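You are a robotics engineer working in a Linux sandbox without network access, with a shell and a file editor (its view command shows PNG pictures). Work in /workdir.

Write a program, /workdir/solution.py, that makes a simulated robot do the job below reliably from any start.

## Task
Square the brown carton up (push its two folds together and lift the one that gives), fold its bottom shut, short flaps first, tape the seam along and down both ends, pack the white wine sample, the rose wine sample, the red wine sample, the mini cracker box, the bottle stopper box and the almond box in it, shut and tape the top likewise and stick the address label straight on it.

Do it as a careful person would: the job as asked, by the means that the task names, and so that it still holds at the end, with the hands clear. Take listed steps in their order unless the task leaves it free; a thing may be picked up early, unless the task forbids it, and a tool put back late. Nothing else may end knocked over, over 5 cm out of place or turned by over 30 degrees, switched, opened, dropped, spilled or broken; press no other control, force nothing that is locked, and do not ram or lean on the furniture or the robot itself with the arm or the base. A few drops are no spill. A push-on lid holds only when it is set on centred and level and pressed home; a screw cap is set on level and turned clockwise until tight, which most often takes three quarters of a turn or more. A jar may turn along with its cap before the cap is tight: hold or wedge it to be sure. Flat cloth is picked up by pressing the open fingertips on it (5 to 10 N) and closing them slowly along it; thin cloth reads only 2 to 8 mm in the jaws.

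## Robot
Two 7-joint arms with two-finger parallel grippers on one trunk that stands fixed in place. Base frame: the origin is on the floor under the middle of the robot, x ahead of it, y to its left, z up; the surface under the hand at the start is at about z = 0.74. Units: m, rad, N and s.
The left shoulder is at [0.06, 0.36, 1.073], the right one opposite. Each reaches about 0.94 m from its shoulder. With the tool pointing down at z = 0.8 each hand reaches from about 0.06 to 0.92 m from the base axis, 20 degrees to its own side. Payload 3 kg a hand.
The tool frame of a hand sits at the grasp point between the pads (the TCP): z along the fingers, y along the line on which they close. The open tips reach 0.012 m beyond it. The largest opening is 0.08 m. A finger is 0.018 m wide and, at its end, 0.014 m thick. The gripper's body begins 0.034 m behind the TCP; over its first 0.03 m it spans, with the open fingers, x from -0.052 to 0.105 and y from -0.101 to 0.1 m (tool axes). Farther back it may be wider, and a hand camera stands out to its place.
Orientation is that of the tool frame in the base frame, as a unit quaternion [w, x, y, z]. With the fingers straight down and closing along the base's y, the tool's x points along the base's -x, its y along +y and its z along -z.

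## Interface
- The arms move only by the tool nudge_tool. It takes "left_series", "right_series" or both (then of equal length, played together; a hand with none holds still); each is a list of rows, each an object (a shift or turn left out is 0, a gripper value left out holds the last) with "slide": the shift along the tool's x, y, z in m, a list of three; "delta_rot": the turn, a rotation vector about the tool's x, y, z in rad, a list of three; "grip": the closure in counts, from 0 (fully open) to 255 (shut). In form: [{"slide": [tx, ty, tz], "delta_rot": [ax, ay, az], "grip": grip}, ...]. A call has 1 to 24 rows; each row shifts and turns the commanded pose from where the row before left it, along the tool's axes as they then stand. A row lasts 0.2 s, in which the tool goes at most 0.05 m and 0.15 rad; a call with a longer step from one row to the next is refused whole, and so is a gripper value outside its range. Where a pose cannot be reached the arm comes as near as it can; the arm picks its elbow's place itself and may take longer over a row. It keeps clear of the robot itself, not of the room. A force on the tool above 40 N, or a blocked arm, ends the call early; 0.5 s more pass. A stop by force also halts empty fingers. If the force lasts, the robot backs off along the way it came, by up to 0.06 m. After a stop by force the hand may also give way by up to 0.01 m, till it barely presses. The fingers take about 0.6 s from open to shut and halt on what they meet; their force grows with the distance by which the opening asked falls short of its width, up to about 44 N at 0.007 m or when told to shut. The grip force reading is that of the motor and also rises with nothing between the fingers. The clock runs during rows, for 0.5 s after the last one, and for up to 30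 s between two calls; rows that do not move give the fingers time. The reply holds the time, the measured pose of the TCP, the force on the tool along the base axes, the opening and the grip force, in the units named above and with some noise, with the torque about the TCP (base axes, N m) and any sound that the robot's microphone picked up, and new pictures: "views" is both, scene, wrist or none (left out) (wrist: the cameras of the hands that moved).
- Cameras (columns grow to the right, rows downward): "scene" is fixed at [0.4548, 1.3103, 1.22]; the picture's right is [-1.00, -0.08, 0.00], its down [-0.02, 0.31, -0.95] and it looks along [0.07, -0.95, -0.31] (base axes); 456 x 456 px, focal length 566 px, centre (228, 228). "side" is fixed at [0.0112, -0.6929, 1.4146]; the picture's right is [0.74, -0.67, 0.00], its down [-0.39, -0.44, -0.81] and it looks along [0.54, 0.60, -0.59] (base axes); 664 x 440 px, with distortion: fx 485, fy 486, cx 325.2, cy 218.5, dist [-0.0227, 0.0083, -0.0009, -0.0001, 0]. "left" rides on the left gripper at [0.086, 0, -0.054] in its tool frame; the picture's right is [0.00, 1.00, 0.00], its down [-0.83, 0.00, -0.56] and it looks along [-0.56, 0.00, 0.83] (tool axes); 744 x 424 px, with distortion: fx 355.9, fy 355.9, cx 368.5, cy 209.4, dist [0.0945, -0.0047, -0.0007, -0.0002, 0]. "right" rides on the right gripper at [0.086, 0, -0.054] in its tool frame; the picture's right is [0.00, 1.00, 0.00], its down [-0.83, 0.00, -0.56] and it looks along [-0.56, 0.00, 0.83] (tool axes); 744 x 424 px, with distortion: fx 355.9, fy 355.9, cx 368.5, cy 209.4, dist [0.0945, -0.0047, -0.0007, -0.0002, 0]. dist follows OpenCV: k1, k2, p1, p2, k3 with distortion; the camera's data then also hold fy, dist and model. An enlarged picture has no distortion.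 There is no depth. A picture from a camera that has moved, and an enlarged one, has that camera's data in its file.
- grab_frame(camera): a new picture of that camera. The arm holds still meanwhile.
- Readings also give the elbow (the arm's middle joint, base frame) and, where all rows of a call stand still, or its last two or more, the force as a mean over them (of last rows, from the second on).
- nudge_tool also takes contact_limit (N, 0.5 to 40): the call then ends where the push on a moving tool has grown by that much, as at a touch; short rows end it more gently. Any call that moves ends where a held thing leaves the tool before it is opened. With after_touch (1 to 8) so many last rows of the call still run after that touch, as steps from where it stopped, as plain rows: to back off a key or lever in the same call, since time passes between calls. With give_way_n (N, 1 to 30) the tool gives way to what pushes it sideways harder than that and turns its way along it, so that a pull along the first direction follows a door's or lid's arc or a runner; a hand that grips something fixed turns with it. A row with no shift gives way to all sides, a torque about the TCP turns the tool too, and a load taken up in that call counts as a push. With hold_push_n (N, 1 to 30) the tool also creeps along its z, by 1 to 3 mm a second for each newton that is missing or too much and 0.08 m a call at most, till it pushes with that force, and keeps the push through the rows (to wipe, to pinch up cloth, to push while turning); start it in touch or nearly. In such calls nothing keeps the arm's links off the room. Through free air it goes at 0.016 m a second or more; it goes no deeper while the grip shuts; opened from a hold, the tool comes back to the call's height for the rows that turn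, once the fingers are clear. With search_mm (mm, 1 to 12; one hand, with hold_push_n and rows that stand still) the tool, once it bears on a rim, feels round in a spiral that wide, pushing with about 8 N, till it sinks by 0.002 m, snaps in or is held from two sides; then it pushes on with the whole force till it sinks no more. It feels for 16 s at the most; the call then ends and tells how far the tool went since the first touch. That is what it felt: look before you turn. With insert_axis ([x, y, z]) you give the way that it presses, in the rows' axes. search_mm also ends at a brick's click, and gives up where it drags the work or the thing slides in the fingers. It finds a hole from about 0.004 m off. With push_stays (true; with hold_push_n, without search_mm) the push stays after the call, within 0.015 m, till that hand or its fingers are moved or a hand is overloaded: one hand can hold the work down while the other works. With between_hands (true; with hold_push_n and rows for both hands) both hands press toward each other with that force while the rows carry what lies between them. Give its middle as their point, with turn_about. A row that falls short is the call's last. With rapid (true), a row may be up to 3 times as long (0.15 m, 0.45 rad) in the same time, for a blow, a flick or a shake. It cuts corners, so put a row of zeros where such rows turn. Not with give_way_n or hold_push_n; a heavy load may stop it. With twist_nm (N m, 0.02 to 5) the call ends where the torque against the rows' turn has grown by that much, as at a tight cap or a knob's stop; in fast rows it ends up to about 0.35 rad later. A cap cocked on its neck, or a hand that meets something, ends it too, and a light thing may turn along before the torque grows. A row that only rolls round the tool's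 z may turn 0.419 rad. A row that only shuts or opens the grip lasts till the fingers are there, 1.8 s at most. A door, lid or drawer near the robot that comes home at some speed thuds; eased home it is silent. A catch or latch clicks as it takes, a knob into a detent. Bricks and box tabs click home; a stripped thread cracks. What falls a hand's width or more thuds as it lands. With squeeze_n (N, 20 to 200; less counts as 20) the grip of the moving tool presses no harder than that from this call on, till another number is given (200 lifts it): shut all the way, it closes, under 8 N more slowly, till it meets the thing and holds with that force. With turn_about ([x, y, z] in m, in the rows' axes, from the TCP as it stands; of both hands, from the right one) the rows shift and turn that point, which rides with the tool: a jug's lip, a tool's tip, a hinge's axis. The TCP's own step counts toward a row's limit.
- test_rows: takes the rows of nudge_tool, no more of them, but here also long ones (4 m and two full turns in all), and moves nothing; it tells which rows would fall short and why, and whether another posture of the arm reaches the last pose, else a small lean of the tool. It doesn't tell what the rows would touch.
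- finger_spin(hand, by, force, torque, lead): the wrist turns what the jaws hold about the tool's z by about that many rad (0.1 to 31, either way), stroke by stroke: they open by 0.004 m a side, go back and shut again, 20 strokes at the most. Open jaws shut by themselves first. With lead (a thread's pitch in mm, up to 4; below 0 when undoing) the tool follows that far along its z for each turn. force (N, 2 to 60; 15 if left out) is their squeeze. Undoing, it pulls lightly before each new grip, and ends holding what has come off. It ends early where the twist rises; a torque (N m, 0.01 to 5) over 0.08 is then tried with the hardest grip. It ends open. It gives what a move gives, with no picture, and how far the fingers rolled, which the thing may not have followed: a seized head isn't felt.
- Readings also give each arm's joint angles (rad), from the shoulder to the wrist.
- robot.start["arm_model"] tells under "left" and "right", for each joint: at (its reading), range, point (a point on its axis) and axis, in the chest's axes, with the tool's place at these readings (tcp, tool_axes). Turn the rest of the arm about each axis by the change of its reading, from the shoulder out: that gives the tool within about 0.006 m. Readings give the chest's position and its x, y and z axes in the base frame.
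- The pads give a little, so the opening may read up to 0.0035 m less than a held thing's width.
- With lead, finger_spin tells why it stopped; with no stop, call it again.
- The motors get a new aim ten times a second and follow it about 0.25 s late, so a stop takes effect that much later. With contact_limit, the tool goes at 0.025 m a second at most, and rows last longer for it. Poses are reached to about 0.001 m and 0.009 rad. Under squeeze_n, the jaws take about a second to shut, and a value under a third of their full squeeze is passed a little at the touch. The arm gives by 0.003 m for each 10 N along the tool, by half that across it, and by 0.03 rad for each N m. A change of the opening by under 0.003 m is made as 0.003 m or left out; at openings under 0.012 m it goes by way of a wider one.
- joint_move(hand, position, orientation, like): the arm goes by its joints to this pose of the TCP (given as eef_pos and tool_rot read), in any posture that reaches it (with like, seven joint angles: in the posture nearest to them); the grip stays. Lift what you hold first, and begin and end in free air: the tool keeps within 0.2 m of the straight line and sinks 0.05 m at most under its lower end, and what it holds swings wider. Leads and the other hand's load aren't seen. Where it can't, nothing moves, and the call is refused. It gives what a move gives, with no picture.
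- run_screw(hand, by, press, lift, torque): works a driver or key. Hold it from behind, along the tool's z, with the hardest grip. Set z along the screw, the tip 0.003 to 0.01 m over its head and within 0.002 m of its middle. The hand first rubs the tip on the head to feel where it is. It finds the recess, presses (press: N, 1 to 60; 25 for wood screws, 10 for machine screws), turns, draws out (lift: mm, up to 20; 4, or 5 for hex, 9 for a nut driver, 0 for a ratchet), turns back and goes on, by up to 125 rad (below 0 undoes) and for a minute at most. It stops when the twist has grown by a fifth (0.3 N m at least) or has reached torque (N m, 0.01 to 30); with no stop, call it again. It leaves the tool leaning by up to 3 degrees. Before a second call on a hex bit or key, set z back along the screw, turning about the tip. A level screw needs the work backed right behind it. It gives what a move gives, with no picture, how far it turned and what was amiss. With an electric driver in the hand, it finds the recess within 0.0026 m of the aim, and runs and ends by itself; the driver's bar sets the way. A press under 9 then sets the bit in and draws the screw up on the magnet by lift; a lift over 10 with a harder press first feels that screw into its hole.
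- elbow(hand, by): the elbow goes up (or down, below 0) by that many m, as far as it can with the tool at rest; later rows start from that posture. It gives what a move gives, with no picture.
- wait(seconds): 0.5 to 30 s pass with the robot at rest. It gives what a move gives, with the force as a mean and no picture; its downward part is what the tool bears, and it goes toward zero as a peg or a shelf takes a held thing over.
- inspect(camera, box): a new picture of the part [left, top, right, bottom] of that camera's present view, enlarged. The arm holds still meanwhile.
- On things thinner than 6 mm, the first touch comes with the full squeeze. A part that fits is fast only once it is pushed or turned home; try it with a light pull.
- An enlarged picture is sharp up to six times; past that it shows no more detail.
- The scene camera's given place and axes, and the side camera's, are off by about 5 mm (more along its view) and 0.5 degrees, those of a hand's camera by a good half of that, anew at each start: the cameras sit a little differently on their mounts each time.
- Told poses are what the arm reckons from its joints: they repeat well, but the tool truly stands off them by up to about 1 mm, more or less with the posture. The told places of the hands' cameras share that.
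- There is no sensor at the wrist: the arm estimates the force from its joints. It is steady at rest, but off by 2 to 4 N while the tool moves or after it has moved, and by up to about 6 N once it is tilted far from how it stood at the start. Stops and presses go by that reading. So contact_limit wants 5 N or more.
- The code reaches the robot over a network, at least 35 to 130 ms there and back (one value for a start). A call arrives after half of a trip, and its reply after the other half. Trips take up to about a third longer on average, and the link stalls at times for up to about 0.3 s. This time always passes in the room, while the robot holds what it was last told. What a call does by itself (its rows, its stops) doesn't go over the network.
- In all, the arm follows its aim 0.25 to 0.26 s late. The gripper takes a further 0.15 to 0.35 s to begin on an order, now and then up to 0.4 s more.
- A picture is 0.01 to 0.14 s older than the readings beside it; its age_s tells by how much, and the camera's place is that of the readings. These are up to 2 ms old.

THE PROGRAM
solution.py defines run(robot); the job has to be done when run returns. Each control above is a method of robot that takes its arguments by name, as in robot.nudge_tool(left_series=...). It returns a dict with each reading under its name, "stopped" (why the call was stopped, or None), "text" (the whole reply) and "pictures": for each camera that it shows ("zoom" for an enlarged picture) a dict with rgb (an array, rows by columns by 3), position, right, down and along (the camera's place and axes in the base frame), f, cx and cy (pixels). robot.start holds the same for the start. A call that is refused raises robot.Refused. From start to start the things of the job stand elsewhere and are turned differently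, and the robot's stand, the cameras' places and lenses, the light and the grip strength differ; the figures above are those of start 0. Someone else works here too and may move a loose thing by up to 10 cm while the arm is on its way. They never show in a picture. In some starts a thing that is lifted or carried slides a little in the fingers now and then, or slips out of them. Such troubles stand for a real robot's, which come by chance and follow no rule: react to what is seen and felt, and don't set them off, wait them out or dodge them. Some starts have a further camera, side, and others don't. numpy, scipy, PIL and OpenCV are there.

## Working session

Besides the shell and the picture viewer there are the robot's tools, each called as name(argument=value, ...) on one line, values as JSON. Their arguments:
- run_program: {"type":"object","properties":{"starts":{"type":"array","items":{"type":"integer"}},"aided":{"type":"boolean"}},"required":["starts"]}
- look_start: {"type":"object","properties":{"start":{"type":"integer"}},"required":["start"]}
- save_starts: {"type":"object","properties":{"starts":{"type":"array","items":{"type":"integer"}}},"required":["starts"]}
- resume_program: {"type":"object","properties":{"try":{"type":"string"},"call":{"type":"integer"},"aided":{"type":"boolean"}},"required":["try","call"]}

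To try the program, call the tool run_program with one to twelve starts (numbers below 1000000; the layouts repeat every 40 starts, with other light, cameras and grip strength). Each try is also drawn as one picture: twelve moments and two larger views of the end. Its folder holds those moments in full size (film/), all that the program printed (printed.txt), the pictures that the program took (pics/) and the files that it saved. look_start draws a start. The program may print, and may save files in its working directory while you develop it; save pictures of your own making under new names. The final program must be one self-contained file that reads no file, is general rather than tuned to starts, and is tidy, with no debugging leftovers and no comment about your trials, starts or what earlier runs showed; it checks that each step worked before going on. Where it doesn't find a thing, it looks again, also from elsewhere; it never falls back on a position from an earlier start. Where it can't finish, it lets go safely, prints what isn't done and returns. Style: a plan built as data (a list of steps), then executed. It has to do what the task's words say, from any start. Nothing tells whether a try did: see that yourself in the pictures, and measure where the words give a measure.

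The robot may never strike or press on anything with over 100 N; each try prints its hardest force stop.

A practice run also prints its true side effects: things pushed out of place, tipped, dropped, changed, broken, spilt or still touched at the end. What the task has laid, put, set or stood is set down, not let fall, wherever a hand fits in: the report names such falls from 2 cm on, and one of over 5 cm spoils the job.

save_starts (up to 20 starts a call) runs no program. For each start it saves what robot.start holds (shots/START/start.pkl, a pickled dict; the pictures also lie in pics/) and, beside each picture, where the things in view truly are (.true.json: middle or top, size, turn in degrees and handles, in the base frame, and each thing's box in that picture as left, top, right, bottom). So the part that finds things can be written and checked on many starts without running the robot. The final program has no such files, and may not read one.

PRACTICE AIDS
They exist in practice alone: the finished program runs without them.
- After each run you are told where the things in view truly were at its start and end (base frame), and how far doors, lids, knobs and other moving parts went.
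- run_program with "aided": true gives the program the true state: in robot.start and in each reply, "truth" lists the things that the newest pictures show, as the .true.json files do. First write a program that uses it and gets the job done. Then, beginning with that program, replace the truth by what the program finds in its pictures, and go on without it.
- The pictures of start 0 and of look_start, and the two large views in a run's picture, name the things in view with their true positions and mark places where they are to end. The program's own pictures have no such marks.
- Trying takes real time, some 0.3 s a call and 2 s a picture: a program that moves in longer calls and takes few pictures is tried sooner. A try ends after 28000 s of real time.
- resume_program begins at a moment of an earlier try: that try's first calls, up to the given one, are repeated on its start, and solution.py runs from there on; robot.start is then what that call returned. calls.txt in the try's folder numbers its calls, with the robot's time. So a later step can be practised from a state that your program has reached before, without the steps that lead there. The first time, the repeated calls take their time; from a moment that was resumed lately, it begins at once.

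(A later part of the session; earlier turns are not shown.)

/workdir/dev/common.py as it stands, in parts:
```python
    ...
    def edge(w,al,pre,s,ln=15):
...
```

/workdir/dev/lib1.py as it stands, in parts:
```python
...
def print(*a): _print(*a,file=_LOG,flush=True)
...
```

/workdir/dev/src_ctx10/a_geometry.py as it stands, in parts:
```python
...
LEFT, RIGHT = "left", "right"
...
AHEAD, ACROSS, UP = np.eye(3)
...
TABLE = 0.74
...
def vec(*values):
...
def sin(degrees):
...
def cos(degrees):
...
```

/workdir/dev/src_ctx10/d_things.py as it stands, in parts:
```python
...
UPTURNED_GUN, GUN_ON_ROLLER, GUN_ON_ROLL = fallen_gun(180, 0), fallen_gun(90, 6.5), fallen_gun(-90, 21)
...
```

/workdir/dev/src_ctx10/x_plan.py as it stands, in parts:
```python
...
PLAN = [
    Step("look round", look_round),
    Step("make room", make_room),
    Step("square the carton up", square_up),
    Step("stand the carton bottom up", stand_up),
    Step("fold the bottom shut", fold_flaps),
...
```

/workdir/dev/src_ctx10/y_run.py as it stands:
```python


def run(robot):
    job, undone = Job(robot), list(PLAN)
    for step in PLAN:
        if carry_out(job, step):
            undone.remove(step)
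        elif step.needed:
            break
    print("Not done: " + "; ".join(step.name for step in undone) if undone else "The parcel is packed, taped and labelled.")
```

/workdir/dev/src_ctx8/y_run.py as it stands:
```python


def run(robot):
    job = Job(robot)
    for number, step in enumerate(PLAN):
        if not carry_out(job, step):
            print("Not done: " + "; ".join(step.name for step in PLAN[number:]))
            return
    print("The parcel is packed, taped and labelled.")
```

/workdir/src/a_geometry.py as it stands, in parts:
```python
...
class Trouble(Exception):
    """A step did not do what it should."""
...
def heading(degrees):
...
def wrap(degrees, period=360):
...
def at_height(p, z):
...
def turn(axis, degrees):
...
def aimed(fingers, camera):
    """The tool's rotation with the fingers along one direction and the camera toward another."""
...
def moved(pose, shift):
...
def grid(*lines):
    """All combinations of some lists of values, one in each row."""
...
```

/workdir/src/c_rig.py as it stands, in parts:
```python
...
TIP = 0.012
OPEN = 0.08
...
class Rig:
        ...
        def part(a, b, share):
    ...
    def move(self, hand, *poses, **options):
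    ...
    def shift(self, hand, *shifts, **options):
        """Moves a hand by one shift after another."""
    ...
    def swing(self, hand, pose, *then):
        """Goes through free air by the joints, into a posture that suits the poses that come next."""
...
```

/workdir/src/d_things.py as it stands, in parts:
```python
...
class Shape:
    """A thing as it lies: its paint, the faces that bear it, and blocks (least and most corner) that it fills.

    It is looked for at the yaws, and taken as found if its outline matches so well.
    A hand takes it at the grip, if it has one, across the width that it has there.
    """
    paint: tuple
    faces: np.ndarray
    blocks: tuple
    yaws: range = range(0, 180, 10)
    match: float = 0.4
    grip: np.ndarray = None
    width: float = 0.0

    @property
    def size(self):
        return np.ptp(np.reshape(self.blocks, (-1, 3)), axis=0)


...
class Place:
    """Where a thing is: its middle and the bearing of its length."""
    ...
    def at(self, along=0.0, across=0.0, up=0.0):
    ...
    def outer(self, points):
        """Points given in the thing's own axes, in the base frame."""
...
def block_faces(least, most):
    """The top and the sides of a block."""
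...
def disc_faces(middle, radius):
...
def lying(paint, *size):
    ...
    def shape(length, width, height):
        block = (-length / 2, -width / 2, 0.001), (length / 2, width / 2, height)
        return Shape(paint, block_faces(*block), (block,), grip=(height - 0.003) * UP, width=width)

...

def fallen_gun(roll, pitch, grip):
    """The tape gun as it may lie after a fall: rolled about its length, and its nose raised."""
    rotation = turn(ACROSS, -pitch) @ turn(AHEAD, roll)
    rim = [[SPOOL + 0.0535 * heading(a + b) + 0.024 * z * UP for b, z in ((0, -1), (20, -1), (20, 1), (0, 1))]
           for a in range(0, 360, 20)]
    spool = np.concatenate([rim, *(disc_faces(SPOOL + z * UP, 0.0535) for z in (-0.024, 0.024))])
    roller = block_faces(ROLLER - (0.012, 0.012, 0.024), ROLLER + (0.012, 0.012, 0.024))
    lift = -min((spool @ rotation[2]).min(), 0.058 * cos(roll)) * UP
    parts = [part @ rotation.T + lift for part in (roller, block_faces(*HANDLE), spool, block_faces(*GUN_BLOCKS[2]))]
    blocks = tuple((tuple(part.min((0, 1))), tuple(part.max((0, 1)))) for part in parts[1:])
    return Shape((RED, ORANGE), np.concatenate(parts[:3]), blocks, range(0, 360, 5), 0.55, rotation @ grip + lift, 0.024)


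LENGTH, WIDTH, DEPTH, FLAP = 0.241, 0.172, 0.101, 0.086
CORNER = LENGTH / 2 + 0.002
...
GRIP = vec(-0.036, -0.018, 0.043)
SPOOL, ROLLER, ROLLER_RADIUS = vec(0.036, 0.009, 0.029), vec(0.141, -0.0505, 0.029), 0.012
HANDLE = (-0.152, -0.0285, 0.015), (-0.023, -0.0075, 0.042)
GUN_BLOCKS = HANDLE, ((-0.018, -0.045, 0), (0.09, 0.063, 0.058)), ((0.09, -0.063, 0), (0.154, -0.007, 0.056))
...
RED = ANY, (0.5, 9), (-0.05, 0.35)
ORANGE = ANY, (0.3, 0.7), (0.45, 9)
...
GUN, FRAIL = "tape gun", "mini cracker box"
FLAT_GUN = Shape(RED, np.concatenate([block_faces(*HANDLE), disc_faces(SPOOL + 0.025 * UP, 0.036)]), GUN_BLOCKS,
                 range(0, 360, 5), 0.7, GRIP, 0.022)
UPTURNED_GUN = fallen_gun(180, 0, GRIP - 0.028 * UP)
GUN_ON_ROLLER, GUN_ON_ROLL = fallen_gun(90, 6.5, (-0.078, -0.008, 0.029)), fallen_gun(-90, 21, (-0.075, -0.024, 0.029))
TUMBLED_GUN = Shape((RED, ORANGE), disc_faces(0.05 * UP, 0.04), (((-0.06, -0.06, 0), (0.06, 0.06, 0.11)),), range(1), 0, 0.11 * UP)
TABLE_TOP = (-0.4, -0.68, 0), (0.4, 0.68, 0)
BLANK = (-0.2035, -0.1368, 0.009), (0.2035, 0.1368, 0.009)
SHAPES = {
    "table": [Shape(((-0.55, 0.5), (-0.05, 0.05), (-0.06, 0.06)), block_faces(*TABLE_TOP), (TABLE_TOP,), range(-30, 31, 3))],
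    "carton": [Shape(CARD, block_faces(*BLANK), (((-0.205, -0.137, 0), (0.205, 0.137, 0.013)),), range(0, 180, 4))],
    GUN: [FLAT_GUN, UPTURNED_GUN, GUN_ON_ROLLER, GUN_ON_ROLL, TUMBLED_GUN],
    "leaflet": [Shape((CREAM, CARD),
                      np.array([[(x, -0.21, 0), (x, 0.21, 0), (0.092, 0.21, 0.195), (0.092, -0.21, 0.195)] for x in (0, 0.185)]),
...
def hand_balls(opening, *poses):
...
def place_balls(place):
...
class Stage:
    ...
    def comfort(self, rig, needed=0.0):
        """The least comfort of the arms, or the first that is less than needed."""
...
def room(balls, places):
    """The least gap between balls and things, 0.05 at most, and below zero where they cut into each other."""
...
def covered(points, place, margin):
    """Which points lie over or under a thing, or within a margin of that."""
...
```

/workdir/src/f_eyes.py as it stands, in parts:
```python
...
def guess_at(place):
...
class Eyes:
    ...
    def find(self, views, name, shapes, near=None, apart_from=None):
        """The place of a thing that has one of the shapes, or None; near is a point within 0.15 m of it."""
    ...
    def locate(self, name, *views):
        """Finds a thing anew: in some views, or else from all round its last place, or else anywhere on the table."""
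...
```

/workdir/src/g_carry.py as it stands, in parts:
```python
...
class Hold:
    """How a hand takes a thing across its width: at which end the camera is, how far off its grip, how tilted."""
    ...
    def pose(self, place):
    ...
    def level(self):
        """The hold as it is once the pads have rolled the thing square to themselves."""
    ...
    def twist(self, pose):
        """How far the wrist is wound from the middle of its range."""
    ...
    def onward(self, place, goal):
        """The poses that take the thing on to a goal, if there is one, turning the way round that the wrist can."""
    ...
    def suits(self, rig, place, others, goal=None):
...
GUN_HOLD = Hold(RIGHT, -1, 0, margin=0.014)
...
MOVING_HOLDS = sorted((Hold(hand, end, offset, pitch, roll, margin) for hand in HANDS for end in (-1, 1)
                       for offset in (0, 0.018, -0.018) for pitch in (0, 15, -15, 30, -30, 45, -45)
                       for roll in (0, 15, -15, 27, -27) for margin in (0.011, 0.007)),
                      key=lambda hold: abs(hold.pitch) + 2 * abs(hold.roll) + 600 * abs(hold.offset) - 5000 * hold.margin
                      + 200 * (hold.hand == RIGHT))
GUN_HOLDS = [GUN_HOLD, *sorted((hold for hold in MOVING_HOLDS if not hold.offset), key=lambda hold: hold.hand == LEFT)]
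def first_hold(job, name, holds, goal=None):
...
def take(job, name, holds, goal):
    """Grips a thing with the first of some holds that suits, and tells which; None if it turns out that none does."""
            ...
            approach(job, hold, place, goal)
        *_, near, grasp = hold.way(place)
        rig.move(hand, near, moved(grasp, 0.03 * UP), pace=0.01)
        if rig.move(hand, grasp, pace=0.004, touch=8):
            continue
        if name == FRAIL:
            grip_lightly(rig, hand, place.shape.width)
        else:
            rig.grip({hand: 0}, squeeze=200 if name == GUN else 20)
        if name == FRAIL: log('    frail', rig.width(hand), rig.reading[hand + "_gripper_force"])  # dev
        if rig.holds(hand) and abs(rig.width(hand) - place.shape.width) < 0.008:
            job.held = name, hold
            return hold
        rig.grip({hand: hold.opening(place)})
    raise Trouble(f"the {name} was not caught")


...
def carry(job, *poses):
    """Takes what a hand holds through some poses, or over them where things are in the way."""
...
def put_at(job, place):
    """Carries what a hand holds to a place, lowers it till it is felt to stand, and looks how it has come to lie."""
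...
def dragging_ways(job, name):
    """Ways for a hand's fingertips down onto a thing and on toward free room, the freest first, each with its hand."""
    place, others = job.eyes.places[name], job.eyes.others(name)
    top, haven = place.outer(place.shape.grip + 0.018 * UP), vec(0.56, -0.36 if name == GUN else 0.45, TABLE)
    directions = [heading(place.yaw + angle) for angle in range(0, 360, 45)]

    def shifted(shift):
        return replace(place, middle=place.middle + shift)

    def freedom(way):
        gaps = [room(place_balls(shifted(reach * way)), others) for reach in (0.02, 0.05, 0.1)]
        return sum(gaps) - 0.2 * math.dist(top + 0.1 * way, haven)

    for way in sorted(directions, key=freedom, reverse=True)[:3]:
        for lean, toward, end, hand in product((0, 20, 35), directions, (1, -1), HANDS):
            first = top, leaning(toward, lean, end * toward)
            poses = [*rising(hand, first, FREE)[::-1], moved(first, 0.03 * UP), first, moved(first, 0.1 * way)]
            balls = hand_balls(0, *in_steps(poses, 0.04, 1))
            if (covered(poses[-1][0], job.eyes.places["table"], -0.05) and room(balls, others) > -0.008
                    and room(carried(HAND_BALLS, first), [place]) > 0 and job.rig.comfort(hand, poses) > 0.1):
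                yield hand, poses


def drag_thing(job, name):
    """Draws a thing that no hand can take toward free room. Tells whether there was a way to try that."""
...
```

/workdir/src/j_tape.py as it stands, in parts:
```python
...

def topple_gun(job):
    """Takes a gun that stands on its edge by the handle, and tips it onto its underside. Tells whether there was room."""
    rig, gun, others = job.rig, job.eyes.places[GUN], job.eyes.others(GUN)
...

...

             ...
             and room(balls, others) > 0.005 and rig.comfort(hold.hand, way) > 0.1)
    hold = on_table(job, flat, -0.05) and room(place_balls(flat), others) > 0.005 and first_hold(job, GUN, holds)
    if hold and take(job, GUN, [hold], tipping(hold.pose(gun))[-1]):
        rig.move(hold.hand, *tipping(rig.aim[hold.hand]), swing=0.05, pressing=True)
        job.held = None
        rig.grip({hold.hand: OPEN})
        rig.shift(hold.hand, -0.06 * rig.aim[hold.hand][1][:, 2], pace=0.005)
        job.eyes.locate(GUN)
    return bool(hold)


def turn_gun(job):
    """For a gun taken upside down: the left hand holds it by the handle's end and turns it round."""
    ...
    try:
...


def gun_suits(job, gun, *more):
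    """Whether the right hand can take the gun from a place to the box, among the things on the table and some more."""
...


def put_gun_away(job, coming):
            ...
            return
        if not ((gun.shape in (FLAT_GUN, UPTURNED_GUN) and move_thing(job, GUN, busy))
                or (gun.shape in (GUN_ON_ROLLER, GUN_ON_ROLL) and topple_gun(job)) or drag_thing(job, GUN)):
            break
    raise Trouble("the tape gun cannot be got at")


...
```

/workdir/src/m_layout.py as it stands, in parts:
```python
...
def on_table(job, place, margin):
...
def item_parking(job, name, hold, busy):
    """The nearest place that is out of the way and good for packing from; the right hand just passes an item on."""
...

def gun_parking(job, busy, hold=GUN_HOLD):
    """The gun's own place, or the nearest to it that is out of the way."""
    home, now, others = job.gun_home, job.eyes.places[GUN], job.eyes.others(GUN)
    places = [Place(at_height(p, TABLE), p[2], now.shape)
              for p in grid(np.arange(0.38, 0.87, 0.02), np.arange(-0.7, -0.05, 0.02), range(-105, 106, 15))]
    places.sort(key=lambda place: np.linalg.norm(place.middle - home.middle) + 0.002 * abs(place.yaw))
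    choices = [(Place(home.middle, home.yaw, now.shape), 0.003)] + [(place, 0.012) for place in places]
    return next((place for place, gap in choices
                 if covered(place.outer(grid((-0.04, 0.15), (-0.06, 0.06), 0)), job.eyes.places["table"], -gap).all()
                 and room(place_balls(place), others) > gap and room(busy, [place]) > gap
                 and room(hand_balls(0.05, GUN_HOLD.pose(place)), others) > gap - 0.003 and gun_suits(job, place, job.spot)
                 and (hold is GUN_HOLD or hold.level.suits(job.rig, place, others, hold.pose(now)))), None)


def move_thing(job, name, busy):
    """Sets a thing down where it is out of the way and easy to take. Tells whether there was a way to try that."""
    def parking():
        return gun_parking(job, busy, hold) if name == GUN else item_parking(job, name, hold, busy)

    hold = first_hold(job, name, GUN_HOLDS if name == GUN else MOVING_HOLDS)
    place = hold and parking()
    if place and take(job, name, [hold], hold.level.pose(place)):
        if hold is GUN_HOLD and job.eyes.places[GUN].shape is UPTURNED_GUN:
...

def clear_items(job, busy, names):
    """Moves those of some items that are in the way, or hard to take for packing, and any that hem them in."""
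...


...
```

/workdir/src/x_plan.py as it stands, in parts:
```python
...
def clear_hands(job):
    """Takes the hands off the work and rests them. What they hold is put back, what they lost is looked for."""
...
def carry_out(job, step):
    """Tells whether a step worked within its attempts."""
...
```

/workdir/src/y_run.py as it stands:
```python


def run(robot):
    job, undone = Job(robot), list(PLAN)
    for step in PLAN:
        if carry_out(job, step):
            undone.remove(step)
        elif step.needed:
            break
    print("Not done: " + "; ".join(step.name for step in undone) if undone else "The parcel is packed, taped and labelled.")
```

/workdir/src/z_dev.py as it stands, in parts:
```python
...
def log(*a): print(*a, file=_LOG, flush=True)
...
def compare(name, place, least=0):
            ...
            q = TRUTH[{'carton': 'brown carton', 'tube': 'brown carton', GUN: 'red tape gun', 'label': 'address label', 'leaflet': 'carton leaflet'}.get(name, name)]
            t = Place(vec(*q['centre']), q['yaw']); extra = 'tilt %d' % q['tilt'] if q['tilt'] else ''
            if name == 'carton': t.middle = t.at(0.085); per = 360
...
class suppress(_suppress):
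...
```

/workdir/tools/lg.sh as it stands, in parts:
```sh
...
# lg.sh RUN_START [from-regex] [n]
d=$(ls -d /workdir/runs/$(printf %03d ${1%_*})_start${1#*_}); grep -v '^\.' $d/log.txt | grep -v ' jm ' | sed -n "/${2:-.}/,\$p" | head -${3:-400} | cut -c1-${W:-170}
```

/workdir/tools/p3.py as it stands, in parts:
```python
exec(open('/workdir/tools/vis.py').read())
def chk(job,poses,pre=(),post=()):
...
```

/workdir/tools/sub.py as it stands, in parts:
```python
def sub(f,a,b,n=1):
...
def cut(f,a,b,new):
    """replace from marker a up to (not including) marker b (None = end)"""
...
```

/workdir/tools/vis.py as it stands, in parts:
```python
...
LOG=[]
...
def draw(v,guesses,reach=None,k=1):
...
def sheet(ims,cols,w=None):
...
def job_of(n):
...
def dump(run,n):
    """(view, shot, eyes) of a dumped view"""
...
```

View /workdir/view/a.png

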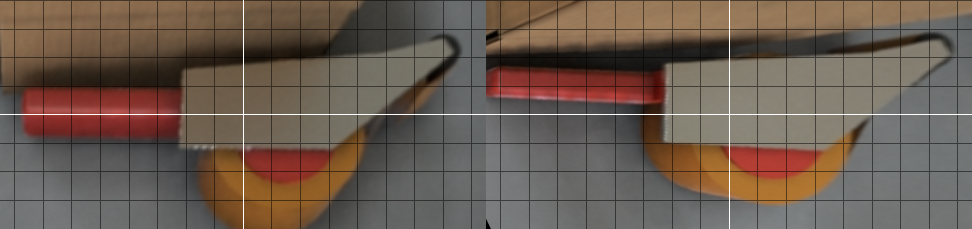

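```bash
cd /workdir && grep -B4 -A8 'handle -29.8' runs/072_start25/log.txt | head -16 | sed -E 's/ +/ /g' | cut -c1-110; cat > /tmp/e.py <<'E'
exec(open('/workdir/tools/sub.py').read())
cut('d_things.py','def fallen_gun(','LENGTH, WIDTH, DEPTH','''def fallen_gun(roll, pitch, shown, grip, top):
    """The tape gun after a fall: rolled about its length, its nose raised, and so many degrees of its spool in sight."""
    rotation = turn(ACROSS, -pitch) @ turn(AHEAD, roll)
    cuts = [[SPOOL + 0.0535 * heading(90 + side * angle) + 0.024 * z * UP for side, z in ((1, 1), (-1, 1), (-1, -1), (1, -1))]
            for angle in np.linspace(8, shown / 2, 8)]
    spool = np.array([[a[i - 1], a[i], b[i], b[i - 1]] for a, b in zip(cuts, cuts[1:]) for i in range(4)] + cuts[::7])
    handle, nose = block_faces(HANDLE[0], (-0.04, *HANDLE[1][1:])), block_faces(*GUN_BLOCKS[2])
    lift = -(spool @ rotation[2]).min() * UP
    handle, spool, nose, grip, top = (points @ rotation.T + lift for points in (handle, spool, nose, grip, top))
    plate = block_faces((-0.04, -0.036, 0), (0.09, 0.022, 0.003)) @ rotation.T + lift
    blocks = tuple((tuple(part.min((0, 1))), tuple(part.max((0, 1)))) for part in (handle, spool, nose, plate))
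    return Shape((RED, ORANGE), np.concatenate([handle, spool]), blocks, range(0, 360, 5), 0.45, grip, 0.024, top)


''')
cut('d_things.py','UPTURNED_GUN = ','TABLE_TOP = ','''UPTURNED_GUN = fallen_gun(180, 0, 152, (-0.135, -0.018, 0.027), (0.02, -0.005, 0))
GUN_ON_ROLLER = fallen_gun(90, 6.5, 344, (-0.095, -0.008, 0.029), (-0.08, -0.008, 0.029))
GUN_ON_ROLL = fallen_gun(-90, 21, 344, (-0.09, -0.024, 0.029), (-0.08, -0.029, 0.029))
TUMBLED_GUN = Shape((RED, ORANGE), disc_faces(0.05 * UP, 0.04), (((-0.06, -0.06, 0), (0.06, 0.06, 0.11)),), range(1), 0,
                    top=0.115 * UP)
''')
sub('d_things.py','0.7, GRIP, 0.022)','0.7, GRIP, 0.022, vec(0.02, 0, 0.056))')
sub('d_things.py','    width: float = 0.0\n','    width: float = 0.0\n    top: np.ndarray = None\n')
sub('d_things.py','A hand takes it at the grip, if it has one, across the width that it has there.','A hand takes it at the grip, across the width that it has there, or drags it by pressing on the top.')
sub('d_things.py','width=width)','width=width, top=height * UP)')
sub('g_carry.py','place.shape.grip + 0.018 * UP','place.shape.top + TIP * UP')
sub('g_carry.py','squeeze=200 if name == GUN else 20','squeeze=200 if shape is FLAT_GUN else 20')
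cut('j_tape.py','def turn_gun(','def gun_suits(','''def turning_way(gun, hold, flat):
    """The way that lifts an upturned gun till it hangs, swings its nose the other way and lays it on its underside."""
    def arc(foot, toward, angle):
        return foot + 0.2 * (1 - cos(angle)) * toward + (TABLE + 0.31 - foot[2]) * sin(angle) * UP

    p, rotation = hold.pose(gun)
    last = flat.outer(gun.shape.grip * (1, -1, 1)) + 0.003 * UP, aimed(-UP, -hold.end * flat.along)
    first_top, last_top = arc(p, gun.along, 90), arc(last[0], flat.along, 90)
    spinning = [(first_top + (last_top - first_top) * i / 3, pose[1]) for i, pose in enumerate(hold.onward(gun, last))]
    return ([(arc(p, gun.along, angle), rotation) for angle in range(0, 90, 15)] + spinning
            + [(arc(last[0], flat.along, angle), turn(flat.across, -0.42 * angle) @ last[1]) for angle in range(90, -1, -10)])


def turn_gun(job):
    """Turns an upturned gun over by the handle's end, which pivots between the pads. Tells whether there was room."""
    rig, gun, others = job.rig, job.eyes.places[GUN], job.eyes.others(GUN)
    flats = [Place(gun.at(0, 0.036), gun.yaw, FLAT_GUN), Place(gun.middle, gun.yaw + 180, FLAT_GUN)]
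    for flat, hand, end in product(sorted(flats, key=lambda flat: abs(wrap(flat.yaw))), (RIGHT, LEFT), (1, -1)):
        hold = Hold(hand, end, 0)
        way = turning_way(gun, hold, flat)
        if (gun_fits(job, flat, 0.005) and room(hand_balls(0.05, *way), others) > 0.005 and abs(hold.twist(way[-1])) < 150
                and hold.suits(rig, gun, others) and rig.comfort(hand, way) > 0.1):
            if take(job, GUN, [hold], way[-1]):
                rig.move(hand, *way[1:], pace=0.012, swing=0.1, pressing=True)
                let_gun_lie(job, flat)
            return True
    return False


''')
sub('j_tape.py','''        job.held = None
        rig.grip({hold.hand: OPEN})
        rig.shift(hold.hand, -0.06 * rig.aim[hold.hand][1][:, 2], pace=0.005)
        job.eyes.locate(GUN)
''','''        let_gun_lie(job, flat)
''')
sub('j_tape.py','on_table(job, flat, -0.05) and room(place_balls(flat), others) > 0.005 and','gun_fits(job, flat, 0.005) and')
sub('j_tape.py','def topple_gun(','''def gun_fits(job, gun, gap):
    """Whether the gun has room to lie at a place. Its handle may overhang the table."""
    body = gun.outer(grid((-0.04, 0.15), (-0.06, 0.06), 0))
    return covered(body, job.eyes.places["table"], -gap).all() and room(place_balls(gun), job.eyes.others(GUN)) > gap


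def let_gun_lie(job, place):
    rig, hand = job.rig, job.held[1].hand
    job.eyes.places[GUN], job.held = place, None
    rig.grip({hand: OPEN})
    rig.shift(hand, -0.06 * rig.aim[hand][1][:, 2], pace=0.005)
    job.eyes.locate(GUN)


def topple_gun(''')
cut('m_layout.py','def gun_parking(','def clear_items(','''def gun_parking(job, busy, hold=GUN_HOLD):
    """The gun's own place, or the nearest to it that is out of the way."""
    home, now, others = job.gun_home, job.eyes.places[GUN], job.eyes.others(GUN)
    places = [Place(at_height(p, TABLE), p[2], FLAT_GUN)
              for p in grid(np.arange(0.38, 0.87, 0.02), np.arange(-0.7, -0.05, 0.02), range(-105, 106, 15))]
    places.sort(key=lambda place: np.linalg.norm(place.middle - home.middle) + 0.002 * abs(place.yaw))
    return next((place for place, gap in [(home, 0.003), *product(places, [0.012])]
                 if gun_fits(job, place, gap) and room(busy, [place]) > gap + 0.004
                 and room(hand_balls(0.05, GUN_HOLD.pose(place)), others) > gap - 0.003 and gun_suits(job, place, job.spot)
                 and (hold is GUN_HOLD or hold.level.suits(job.rig, place, others, hold.pose(now)))), None)


def move_thing(job, name, busy):
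    """Sets a thing down where it is out of the way and easy to take. Tells whether there was a way to try that."""
    hold = first_hold(job, name, GUN_HOLDS if name == GUN else MOVING_HOLDS)
    place = hold and (gun_parking(job, busy, hold) if name == GUN else item_parking(job, name, hold, busy))
    if place and take(job, name, [hold], hold.level.pose(place)):
        put_at(job, replace(place, shape=job.eyes.places[name].shape))
    return bool(place)


''')
E
python3 /tmp/e.py; cat > /tmp/b.py <<'E'
exec(open('/workdir/tools/vis.py').read())
V=[dump('072_start9',n) for n in range(79,95)]; e=V[0][2]
pl=e.find([v[0] for v in V],GUN,SHAPES[GUN]); print(*[l[2:] for l in LOG],sep='\n')
j=job_of(9); j.gun_home=j.eyes.places[GUN]; j.eyes.places=e.places; e.places[GUN]=pl; j.spot=j.box
t=time.time(); h,p=next(dragging_ways(j,GUN)); print(time.time()-t,h,p[3][0],p[3][1][:,2],p[4][0])
for s in SHAPES[GUN]: print(s.grip,s.top)
sheet([draw(V[i][0],[guess_at(pl)]) for i in (1,9)],2,420)
E
python3 /tmp/b.py
```

```text
.1297.0 l [0.546 0.193 0.921] e [ 0 0 -1] 0.00 F [ 0 -1 -2] w0.080 
 1297.0 r [0.714 0.108 1.03 ] e [ 0 1 -1] 0.01 F [ 4 -1 -5] w0.022 
.1300.5 l [0.578 0.202 0.871] e [1 0 0] 0.01 F [ 0 -1 -1] w0.080 
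 1302.7 l [0.578 0.201 0.86 ] e [0 0 4] 0.00 F [-3 -1 12] w0.080 
 handle -29.8 [22.3 0.1 -0.6 -5.3 0.2] 0.39 [-56. -0. -17.]
 1307.8 l [0.577 0.201 0.86 ] e [ 0 -1 4] 0.01 F [ 0 -2 10] w0.080 
.1307.8 r [0.347 0.152 1.004] e [-1 -1 0] 0.02 F [ 4 -1 0] w0.026 
 handle -29.8 [-14.1 1. -0.6 15.4 -2. ] 0.44 [-56. 18. -14.]
 1313.3 l [0.577 0.201 0.86 ] e [ 0 -1 4] 0.01 F [-1 -1 10] w0.080 
 1313.3 r [0.321 0.156 0.94 ] e [-1 0 3] 0.05 F [ 0 -2 7] w0.029 [-0.24 0.72 1.13 2.42 2.44 0.9 -1.29] 
 1314.1 l [0.577 0.201 0.86 ] e [ 0 -1 4] 0.01 F [ 0 -1 10] w0.080 
 1314.1 r [0.322 0.156 0.936] e [-1 0 3] 0.06 F [ 0 -2 7] w0.030 [-0.23 0.73 1.12 2.42 2.44 0.9 -1.3 ] 
 1316.5 l [0.577 0.201 0.86 ] e [ 0 -1 4] 0.01 F [-1 0 10] w0.080 
 1316.5 r [0.368 0.151 0.973] e [-1 1 4] 0.08 F [ 1 -1 6] w0.034 [-0.38 0.76 1.24 2.35 2.35 0.75 -0.92] 
TROUBLE the right hand fell short by 0.004 m and 0.08 rad @tape_seam:1622 draw_tape:1603 move:317 follow:294
.1319.0 l [0.579 0.22 0.884] e [-1 0 1] 0.00 F [ 1 -3 -3] w0.080 
('0.31 0.17', 263, array([  0.55 ,   0.011, 160.884]))
('0.53 0.87', 366, array([ 0.591,  0.026, -1.424]))
('0.44 0.30', 371, array([  0.594,   0.033, 333.115]))
('0.44 0.39', 379, array([  0.569,  -0.021, 336.801]))
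0.15027856826782227 right [0.611 0.031 0.805] [ 0.008  0.342 -0.94 ] [ 0.68  -0.042  0.805]
[-0.036 -0.018  0.043] [0.02  0.    0.056]
[-0.135  0.018  0.026] [0.02  0.005 0.053]
[-0.093 -0.029  0.022] [-0.079 -0.029  0.023]
[-0.093  0.029  0.038] [-0.085  0.029  0.047]
None [0.    0.    0.115]
```

View /workdir/view/a.png

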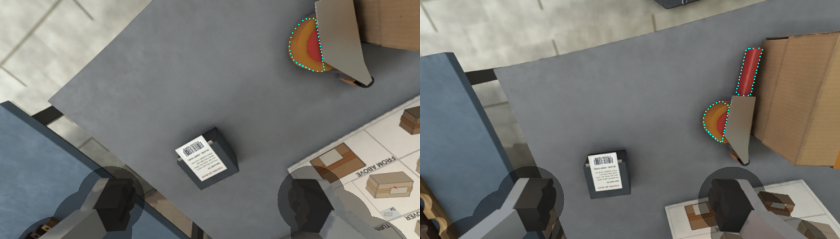

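```bash
cd /workdir && cat > /tmp/e.py <<'E'
exec(open('/workdir/tools/sub.py').read())
cut('j_tape.py','''        if not ((gun.shape in (FLAT''','''            break
    raise Trouble("the tape gun cannot''','''        remedies = {FLAT_GUN: lambda job: move_thing(job, GUN, busy), UPTURNED_GUN: turn_gun,
                    GUN_ON_ROLLER: topple_gun, GUN_ON_ROLL: topple_gun}
        if not ((gun.shape in remedies and remedies[gun.shape](job)) or drag_thing(job, GUN)):
''')
sub('z_dev.py',"extra = 'tilt %d' % q['tilt'] if q['tilt'] else ''","extra = ('tilt %d' % q['tilt'] if q['tilt'] else '') + (' shape%d' % SHAPES[name].index(place.shape) if place.shape in SHAPES.get(name, [0])[1:] else '')")
E
python3 /tmp/e.py; grep -n TROUBLE runs/072_start9/log.txt | cut -c1-90; cat tools/build.py | head -30; sh /tmp/all.sh /tmp/p3.py | cut -c1-150
```

```text
253:TROUBLE stopped in row 6 (right hand): the held thing left the tool; the commanded pos
306:TROUBLE stopped in row 19 (right hand): the held thing left the tool; the commanded po
455:TROUBLE stopped in row 14 (right hand): the held thing left the tool; the commanded po
551:TROUBLE stopped in row 3 (left hand): the arm was blocked (arm near the robot's body);
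635:TROUBLE stopped in row 6 (left hand): the held thing left the tool; the commanded pose
737:TROUBLE stopped in row 12 (right hand): the force on the tool passed its limit at 55 N
"""build.py [RUN[_startN] STATE [FIRST]] [-l LAST] [-x exp.py]: dev solution.py; prints try and call for resume"""
import sys,glob,base64,pickle,re
a=sys.argv[1:]; last=None
if '-l' in a: i=a.index('-l'); last=a[i+1]; del a[i:i+2]
exp=''
if '-x' in a: i=a.index('-x'); exp=open(a[i+1]).read(); del a[i:i+2]
src=''.join(open(f).read() for f in sorted(glob.glob('/workdir/src/[a-z]_*.py')) if not f.endswith('y_run.py'))
state=first=None
if a:
    r,_,s=a[0].partition('_')
    d=glob.glob('/workdir/runs/%03d_start%s'%(int(r),s or '*'))[0]; raw=open(glob.glob(f'{d}/**/state_{a[1]}.pkl',recursive=True)[0],'rb').read()
    state=base64.b64encode(raw).decode(); first=a[2] if len(a)>2 else a[1]; clock=pickle.loads(raw)['clock']
    c=[l.split() for l in open(d+'/calls.txt') if re.match(r'\d+ ',l)]
    c=min((x for x in c if x[3]=='wait'),key=lambda x:abs(float(x[1])-clock)); print('try',d.split('/')[-1],'call',c[0],'(dt %.2f)'%(float(c[1])-clock))
open('/workdir/solution.py','w').write(src+exp+f'AFTER_TROUBLE={bool(a and re.match(r"t[0-9]",a[1]))}\nEXP={bool(exp)}\nSTATE={state!r}\nFIRST={first!r}\nLAST={last!r}\n')
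compile(open('/workdir/solution.py').read(),'s','exec')
0 8s 0.53 0.16 0 0.60 0.08 -70 whi^8 ros^8 d1 | G^25^25 | G^25^25 lab 0 c0.45
1 22s 0.53 0.16 0 0.58 -0.02 -100 whi^7 ros^8 red^8 min^8 d1 | G^25(c0.20)^25 | G^25^25 lab 0 c0.45
2 12s 0.55 0.16 -5 0.56 0.04 -100 bot/-30/0^8 alm/0/-15^8 d1 | G^25^25 | G^25^25 lab 0 c0.45
3 9s 0.53 0.20 0 0.56 0.10 -80 tapR^9 d1 | G^25^25m | G^25^25 lab 0 c0.45
4 14s 0.55 0.16 0 0.60 -0.02 -80 whi^8 red^9 alm^7 d1 | G^25^25 | G^25^25 lab 20 c0.35
5 12s 0.57 0.16 0 0.58 0.10 -80 red/-15/-15^8 d1 | G^25^25 | G^25^25 lab 0 c0.45
6 19s 0.55 0.16 0 0.56 0.04 -90 whi^9 ros/15/0^8 min^8 d1 | G^25^25 | G^25^25 lab 0 c0.45
7 20s 0.55 0.16 0 0.58 -0.04 -100 whi^8 ros/15/-15^8 red^8 bot^7 d1 | G^25^25 | G^25^25 lab 0 c0.45
8 11s 0.53 0.16 0 0.50 0.12 -80 whi^8(c0.18) min^8 d1 | G^25^25 ros^25(c0.16) | G^25^25 lab 0 c0.45
9 12s 0.53 0.16 0 0.50 0.12 -80 whi^9 ros/-15/0^8(c0.13) d2 | G^25^25 | G^25^25 lab 0 c0.26
10 14s 0.55 0.16 0 0.62 0.10 -70 d1 | G^25^25 | G^25^25 lab 0 c0.45
11 13s 0.53 0.16 0 0.58 0.02 -100 whi^8 ros^7 bot^8 d1 | G^25^25 | G^25^25 lab 0 c0.45
12 27s 0.53 0.16 0 0.58 -0.02 -90 whi^7 ros^8 min^7 bot^7 alm^8 d3 | G^25^25 | G^25^25 lab 20 c0.30
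13 22s 0.57 0.14 0 0.58 0.02 -90 ros^7 bot/0/-15^8 alm^8 d1 | G^25^25 | G^25^25 lab 0 c0.45
14 8s 0.55 0.24 0 0.58 0.04 -80 tapR^14 d2 | G^25^25m | G^25^25 lab 0 c0.45
15 11s 0.57 0.16 0 0.58 0.10 -80 whi^8 min^8 d1 | G^25^25 | G^25^25 lab 20 c0.45
16 17s 0.53 0.16 0 0.58 0.04 -70 whi^8 min/-15/0^7(c0.17) bot^8 d1 | G^25^25 | G^25^25 lab 0 c0.45
17 8s 0.55 0.16 0 0.58 0.06 -90 whi^8 min^8 d1 | G^25^25 | G^25^25 lab 0 c0.45
18 10s 0.57 0.12 -5 0.58 -0.02 -90 whi^8 red^7 alm^8 d1 | G^25(c0.19)^25 | G^25^25 lab 0 c0.45
19 9s 0.53 0.16 0 0.58 0.12 -70 ros^8 d1 | G^25(c0.17)^25 | G^25^25 lab 0 c0.45
20 17s 0.59 0.12 -5 0.58 -0.06 -90 red/-15/0^7 min^8 bot^7 d1 | G^25^25 | G^25^25 lab 0 c0.45
21 11s 0.61 0.14 -5 0.62 0.02 -90 whi^8 red^8 tapR^9 d1 | G^25^25m | G^25^25 lab 0 c0.45
22 10s 0.53 0.16 0 0.50 0.14 -80 whi^9 ros^8 alm^8 d1 | G^25^25 | G^25^25 lab 0 c0.45
23 13s 0.53 0.16 0 0.50 0.06 -90 whi^8 red^8 d1 | G^25^25 | G^25^25 lab 0 c0.45
24 7s 0.51 0.22 0 0.58 0.12 -70 tapR^9 d1 | G^25^25m | G^25^25 lab 0 c0.45
25 20s 0.59 0.12 -5 0.60 0.00 -90 whi^7 redR^7 red^8 ros^9 bot^7 d1 | G^25^25 | G^25^25 lab 0 c0.45
26 9s 0.57 0.16 0 0.60 0.04 -80 red/0/-15^8 bot^8 d1 | G^25^25 | G^25^25 lab 35 c0.33
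27 28s 0.59 0.12 -10 0.58 0.02 -100 ros^8 red/-45/-27^8 min^8 alm^8 d1 | G^25^25 | G^25^25 lab 0 c0.45
28 20s 0.53 0.16 0 0.62 0.00 -90 ros^8 min^8 bot^7 d2 | G^25^25 | G^25^25 lab 0 c0.45
29 10s 0.55 0.20 0 0.60 0.02 -80 whi^8 tapR^14 d2 | G^25^25m | G^25^25 lab 0 c0.45
```

```bash
cd /workdir
python3 tools/build.py 72_9 t3 tape -l pack0
```

```text
try 072_start9 call 344 (dt 0.00)
```

resume_program(try="072_start9", call=344, aided=true)

```text
start 9: the program ran to its end; ended at 1011 s after 130 calls; force stops 0; side effects: none; picture: runs/073_start9/film.png
truly, at the start (base frame, m): brown carton middle [0.528, 0.136, 0.742], turned 7.0 degrees; white wine sample middle [0.4, 0.369, 0.758], turned -16.0 degrees; brown carton inside top [0.534, 0.091, 0.828], turned 7.0 degrees; rose wine sample middle [0.321, 0.309, 0.758], turned -77.0 degrees; red wine sample middle [0.682, 0.426, 0.758], turned 26.0 degrees; mini cracker box middle [0.432, 0.499, 0.757], turned 139.0 degrees; bottle stopper box middle [0.525, 0.414, 0.756], turned -51.0 degrees; almond box middle [0.625, 0.523, 0.755], turned -81.0 degrees; address label middle [0.758, -0.317, 0.815], turned -82.0 degrees; brown carton left bottom flap middle [0.504, 0.042, 0.749], turned to 0.0 degrees (shut 90.0, open 0.0); brown carton front bottom flap middle [0.54, 0.043, 0.742], turned to 0.0 degrees (shut 90.0, open 0.0); brown carton left wall middle [0.494, 0.131, 0.749], turned to 2.0 degrees (shut 90.0, open 0.0); red tape gun middle [0.633, -0.173, 0.769], turned 6.0 degrees; brown carton back bottom flap middle [0.708, 0.063, 0.752], turned to 0.0 degrees (shut 90.0, open 0.0); brown carton left top flap middle [0.483, 0.221, 0.749], turned to 0.0 degrees (shut 90.0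, open 0.0); brown carton front top flap middle [0.517, 0.229, 0.742], turned to 0.0 degrees (shut 90.0, open 0.0)
truly, at the end (base frame, m): brown carton middle [0.531, 0.247, 0.792], turned 0.0 degrees; white wine sample middle [0.364, 0.401, 0.758], turned -45.0 degrees; rose wine sample middle [0.339, 0.549, 0.758], turned 45.0 degrees; red wine sample middle [0.682, 0.426, 0.758], turned 26.0 degrees; mini cracker box middle [0.432, 0.499, 0.757], turned 139.0 degrees; bottle stopper box middle [0.525, 0.414, 0.756], turned -51.0 degrees; almond box middle [0.625, 0.523, 0.755], turned -81.0 degrees; address label middle [0.758, -0.317, 0.815], turned -82.0 degrees; brown carton back top flap middle [0.531, 0.073, 0.886], turned to 0.3 degrees (shut 90.0, open 0.0); brown carton front top flap middle [0.531, 0.246, 0.886], turned to 0.9 degrees (shut 90.0, open 0.0); brown carton back wall middle [0.531, 0.073, 0.792], turned to 90.1 degrees (shut 90.0, open 0.0); brown carton left top flap middle [0.409, 0.16, 0.882], turned to 0.3 degrees (shut 90.0, open 0.0); brown carton right top flap middle [0.653, 0.16, 0.882], turned to -0.0 degrees (shut 90.0, open 0.0); red tape gun middle [0.653, -0.104, 0.769], turned -5.0 degrees; brown carton back bottom flap middle [0.531, 0.116, 0.742], turned to 90.1 degrees (shut 90.0, open 0.0); brown carton front bottom flap middle [0.531, 0.204, 0.742], turned to 90.2 degrees (shut 90.0, open 0.0)
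truly, parts that move: brown carton left bottom flap turns from 90 (shut) to 0 (open) degrees: 0 at the start, 0 to 121.6 on the way, 90 at the end; brown carton front bottom flap turns from 90 (shut) to 0 (open) degrees: 0 at the start, -1.4 to 90.3 on the way, 90.2 at the end; brown carton left wall turns from 90 (shut) to 0 (open) degrees: 2 at the start, 2 to 111.4 on the way, 89.9 at the end; brown carton back bottom flap turns from 90 (shut) to 0 (open) degrees: 0 at the start, -2.7 to 90.3 on the way, 90.1 at the end; brown carton left top flap turns from 90 (shut) to 0 (open) degrees: 0 at the start, 0 to 0.4 on the way, 0.3 at the end; brown carton front top flap turns from 90 (shut) to 0 (open) degrees: 0 at the start, 0 to 3.8 on the way, 0.9 at the end; brown carton back top flap turns from 90 (shut) to 0 (open) degrees: 0 at the start, 0 to 1.5 on the way, 0.3 at the end; brown carton right top flap turns from 90 (shut) to 0 (open) degrees: -0 at the start, -0.1 to -0 on the way, -0 at the end
```

```bash
cd /workdir && grep -E 'find|CMP|drag|TROU|SUPP|COMF|tape gun|unmoved|heard|as muc|tape -?1|F \[[^]]*[0-9]{2}' runs/073_start9/log.txt | sed -E 's/ +/ /g; s/find tape gun//; s/the force on the tool//' | awk '/^\. [0-9]/{printf "%s/%s ",$2,$3; next}{print}' | cut -c1-140 | head -40; ls runs/073_start9/film | tr '\n' ' '; python3 tools/sheet.py view/a.png 4 250 $(ls runs/073_start9/film/* | head -8)
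```

```text
.  0.22 0.11 418 [ 0.5489 0.0187 149.0685]
.  0.51 0.72 558 [ 0.5915 0.0266 357.4573]
.  0.31 0.26 767 [ 0.5892 0.0327 335.0429]
.  0.31 0.31 706 [ 0.5664 -0.0194 336.0489]
 CMP tape gun [0.591 0.027] 357 err [3 1] 1.5 tilt 176 shape1
 CMP box [0.539 0.163] 0 err [ 2 -3] -0.5 l90 r90 f90 b90 w90 z0.927
 tape 1 [15 15 19 22 25 25 29 34 35 31 28 26] [22 19 20 25 26 27 34 37 40 35 15 1 1 2 1]
 tape -1 [42 42 41 43 43 41 44 41 39 39 36 38] [28 29 28 28 27 28 28 28 28 27 26 6 2 0 1]
 drag tape gun right [0.6117 0.0307 0.805 ] [ 0.6792 -0.0431 0.805 ] [ 0.0152 0.3417 -0.9397]
 791.6 r [ 0.68 -0.041 0.813] e [ 0 3 -1] 0.00 F [-1 2 12] w0.000 
.  0.24 0.52 329 [ 0.6381 -0.0042 354.7551]
.  0.57 0.62 440 [ 0.6517 -0.0417 355.0271]
.  0.31 0.15 514 [ 0.5686 -0.0472 147.8018]
.  0.32 0.19 577 [ 0.63 -0.0788 339.998 ]
 CMP tape gun [ 0.652 -0.042] 355 err [ 64 -68] -1.0 tilt 176 shape1
 drag tape gun left [ 0.672 -0.0384 0.805 ] [ 0.6634 -0.1381 0.805 ] [-0. 0. -1.]
 828.5 l [ 0.673 -0.038 0.811] e [ 1 0 23] 0.01 F [0 0 0] w0.000 row 16 (left hand):  changed by as muc
.  0.22 0.10 440 [ 0.5952 -0.1116 128.2226]
.  0.49 0.61 594 [ 0.6408 -0.1371 354.2001]
.  0.29 0.14 787 [ 0.5587 -0.1542 152.5254]
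.  0.30 0.17 767 [ 0.5881 -0.1005 152.4413]
 CMP tape gun [ 0.641 -0.137] 354 err [ 3 -1] -0.8 tilt 176 shape1
 tape gun right 1 0 0 0 0.011
.  0.13 0.44 265 [ 0.4314 -0.1172 174.6717]
.  0.27 0.32 264 [ 0.4537 -0.0833 174.8006]
.  0.09 0.31 409 [ 0.4433 -0.1327 175.8731]
.  0.08 0.15 614 [ 0.4869 -0.1151 -6.4745]
.  0.16 0.10 256 [ 0.5403 -0.1244 11.0174]
.  0.24 0.13 439 [ 0.5973 -0.1477 145.6671]
.  0.54 0.59 590 [ 0.6413 -0.1359 355.3999]
.  0.31 0.16 735 [ 0.5602 -0.1552 153.2509]
.  0.33 0.34 732 [ 0.6272 -0.1654 345.492 ]
 CMP tape gun [ 0.641 -0.136] 355 err [3 0] 0.4 tilt 176 shape1
.  0.79 0.99 445 [ 0.6544 -0.1035 354.5635]
.  0.37 0.29 591 [ 0.6555 -0.0989 14.2831]
.  0.53 0.36 858 [ 0.6565 -0.0769 3.9917]
.  0.54 0.41 836 [ 0.6576 -0.1344 3.7938]
 CMP tape gun [ 0.654 -0.104] 355 err [1 0] -0.4 
 968.6 l [0.48 0.265 0.889] e [2 4 0] 0.01 F [-5 10 -2] w0.080 
 968.6 r [0.48 0.061 0.889] e [ 2 -4 0] 0.01 F [ 0 -11 2] w0.080 
00_0s.png 01_45s.png 02_86s.png 03_132s.png 04_184s.png 05_260s.png 06_330s.png 07_453s.png 08_626s.png 09_771s.png 10_901s.png 11_1011s.png 
```

```bash
cd /workdir; cat > dev/x_edge.py <<'E'

def exp(job):
    rig = job.rig
    clear_hands(job); job.eyes.locate("rose wine sample"); carry_out(job, PLAN[1])
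    for lean in (58, -62):
        log('== EDGE', lean)
        b = Place(vec(0.62, -0.2, TABLE), 0)
        rot = aimed(ACROSS, UP * cos(lean) - AHEAD * sin(lean))
        gun = job.eyes.places[GUN]
        goal = (at_height(gun.outer(GRIP), TABLE + 0.128), rot)
        take(job, GUN, [GUN_HOLD], goal)
        up = (at_height(goal[0], 1.0), aimed(ACROSS, UP))
        carry(job, *GUN_HOLD.onward(job.eyes.places[GUN], up))
        rig.swing(RIGHT, moved(goal, 0.15 * UP), goal)
        with suppress(Trouble): rig.move(RIGHT, moved(goal, 0.02 * UP), pace=0.02); rig.move(RIGHT, goal, pace=0.002, touch=6)
        job.held = None; rig.grip({RIGHT: OPEN}); rig.shift(RIGHT, -0.06 * ACROSS, pace=0.004); rig.shift(RIGHT, 0.2 * UP)
        clear_hands(job); job.eyes.locate(GUN)
        carry_out(job, PLAN[6])
    return True
E
python3 tools/build.py 72_12 t1 room -x dev/x_edge.py -l square
cat > tools/g.sh <<'E'
#!/bin/sh
# g.sh RUN_START [from-regex] [n]: recovery view of a log
d=$(ls -d /workdir/runs/$(printf %03d ${1%_*})_start${1#*_})
sed -n "/${2:-.}/,\$p" $d/log.txt | grep -E 'find|CMP [^b]|CMP bot|drag|TROU|SUPP|COMF|CRASH|Error|==|awkw|(left|right) -?1 |heard|as muc|F \[[^]]*[2-9][0-9]' | sed -E 's/ +/ /g; s/find [a-z ]+//; s/the force on the tool//; s/row .*changed by.*/T/; s/ (wine sample|box)//g' | awk '/^\. -?[0-9]/{printf "%s/%s ",substr($2,2),substr($3,2); next}{print}' | cut -c1-${W:-150} | head -${3:-40}
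E
```

```text
try 072_start12 call 85 (dt 0.00)
```

resume_program(try="072_start12", call=85, aided=true)

```text
start 12: the program ran to its end; ended at 2446 s after 1048 calls; force stops 2, the hardest at 40 N; side effects: none; picture: runs/074_start12/film.png
truly, at the start (base frame, m): brown carton middle [0.576, -0.108, 0.742], turned 36.0 degrees; white wine sample middle [0.45, 0.222, 0.758], turned 32.0 degrees; brown carton inside top [0.602, -0.144, 0.828], turned 36.0 degrees; rose wine sample middle [0.638, 0.168, 0.758], turned 15.0 degrees; red wine sample middle [0.487, 0.447, 0.758], turned -178.0 degrees; mini cracker box middle [0.471, 0.326, 0.757], turned 137.0 degrees; bottle stopper box middle [0.475, 0.136, 0.756], turned -169.0 degrees; almond box middle [0.582, 0.255, 0.755], turned -163.0 degrees; address label middle [0.599, -0.545, 0.815], turned -54.0 degrees; brown carton left bottom flap middle [0.6, -0.201, 0.749], turned to 0.0 degrees (shut 90.0, open 0.0); red tape gun middle [0.619, -0.336, 0.769], turned -11.0 degrees; brown carton left wall middle [0.547, -0.129, 0.749], turned to 2.0 degrees (shut 90.0, open 0.0); brown carton front bottom flap middle [0.631, -0.184, 0.742], turned to 0.0 degrees (shut 90.0, open 0.0); brown carton left top flap middle [0.494, -0.056, 0.749], turned to 0.0 degrees (shut 90.0, open 0.0); brown carton front top flap middle [0.52, -0.032, 0.742], turned to 0.0 degrees (shut 90.0, open 0.0); brown carton back top flap middle [0.658, 0.068, 0.752], turned to 0.0 degrees (shut 90.0, open 0.0)
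truly, at the end (base frame, m): brown carton middle [0.576, -0.108, 0.742], turned 36.0 degrees; white wine sample middle [0.665, 0.351, 0.758], turned 45.0 degrees; brown carton inside top [0.602, -0.144, 0.828], turned 36.0 degrees; rose wine sample middle [0.763, 0.276, 0.758], turned -1.0 degrees; red wine sample middle [0.487, 0.447, 0.758], turned -178.0 degrees; mini cracker box middle [0.464, 0.324, 0.757], turned 90.0 degrees; bottle stopper box middle [0.39, 0.328, 0.756], turned -90.0 degrees; almond box middle [0.566, 0.377, 0.755], turned -135.0 degrees; address label middle [0.61, -0.584, 0.815], turned -36.0 degrees; red tape gun middle [0.734, -0.32, 0.786], turned 15.0 degrees; brown carton left bottom flap middle [0.6, -0.201, 0.749], turned to 0.0 degrees (shut 90.0, open 0.0); brown carton front bottom flap middle [0.631, -0.184, 0.742], turned to 0.0 degrees (shut 90.0, open 0.0); label feeder middle [0.625, -0.563, 0.777], turned -36.0 degrees; brown carton left wall middle [0.547, -0.129, 0.749], turned to 2.0 degrees (shut 90.0, open 0.0); brown carton back bottom flap middle [0.768, -0.084, 0.752], turned to 0.0 degrees (shut 90.0, open 0.0); brown carton left top flap middle [0.494, -0.056, 0.749], turned to 0.0 degrees (shut 90.0, open 0.0)
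truly, parts that move: brown carton left bottom flap turns from 90 (shut) to 0 (open) degrees: 0 at the start, 0 to 0 on the way, 0 at the end; brown carton left wall turns from 90 (shut) to 0 (open) degrees: 2 at the start, 2 to 2 on the way, 2 at the end; brown carton front bottom flap turns from 90 (shut) to 0 (open) degrees: 0 at the start, 0 to 0 on the way, 0 at the end; brown carton left top flap turns from 90 (shut) to 0 (open) degrees: 0 at the start, 0 to 0 on the way, 0 at the end; brown carton front top flap turns from 90 (shut) to 0 (open) degrees: 0 at the start, 0 to 0 on the way, 0 at the end; brown carton back top flap turns from 90 (shut) to 0 (open) degrees: 0 at the start, 0 to 0 on the way, 0 at the end; brown carton right top flap turns from 90 (shut) to 0 (open) degrees: -0 at the start, -0 to -0 on the way, -0 at the end; brown carton back wall turns from 90 (shut) to 0 (open) degrees: 178 at the start, 178 to 178 on the way, 178 at the end
lay the tape gun aside: stopped in row 13 (right hand): the force on the tool passed its limit at 40 N (the readings are from after the stop); the commanded pose is now the measured one
lay the tape gun aside: stopped in row 13 (right hand): the force on the tool passed its limit at 40 N (the readings are from after the stop); the commanded pose is now the measured one
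lay the tape gun aside: the tape gun cannot be got at
lay the tape gun aside: the tape gun cannot be got at
lay the tape gun aside: the tape gun cannot be got at
lay the tape gun aside: the tape gun cannot be got at
```

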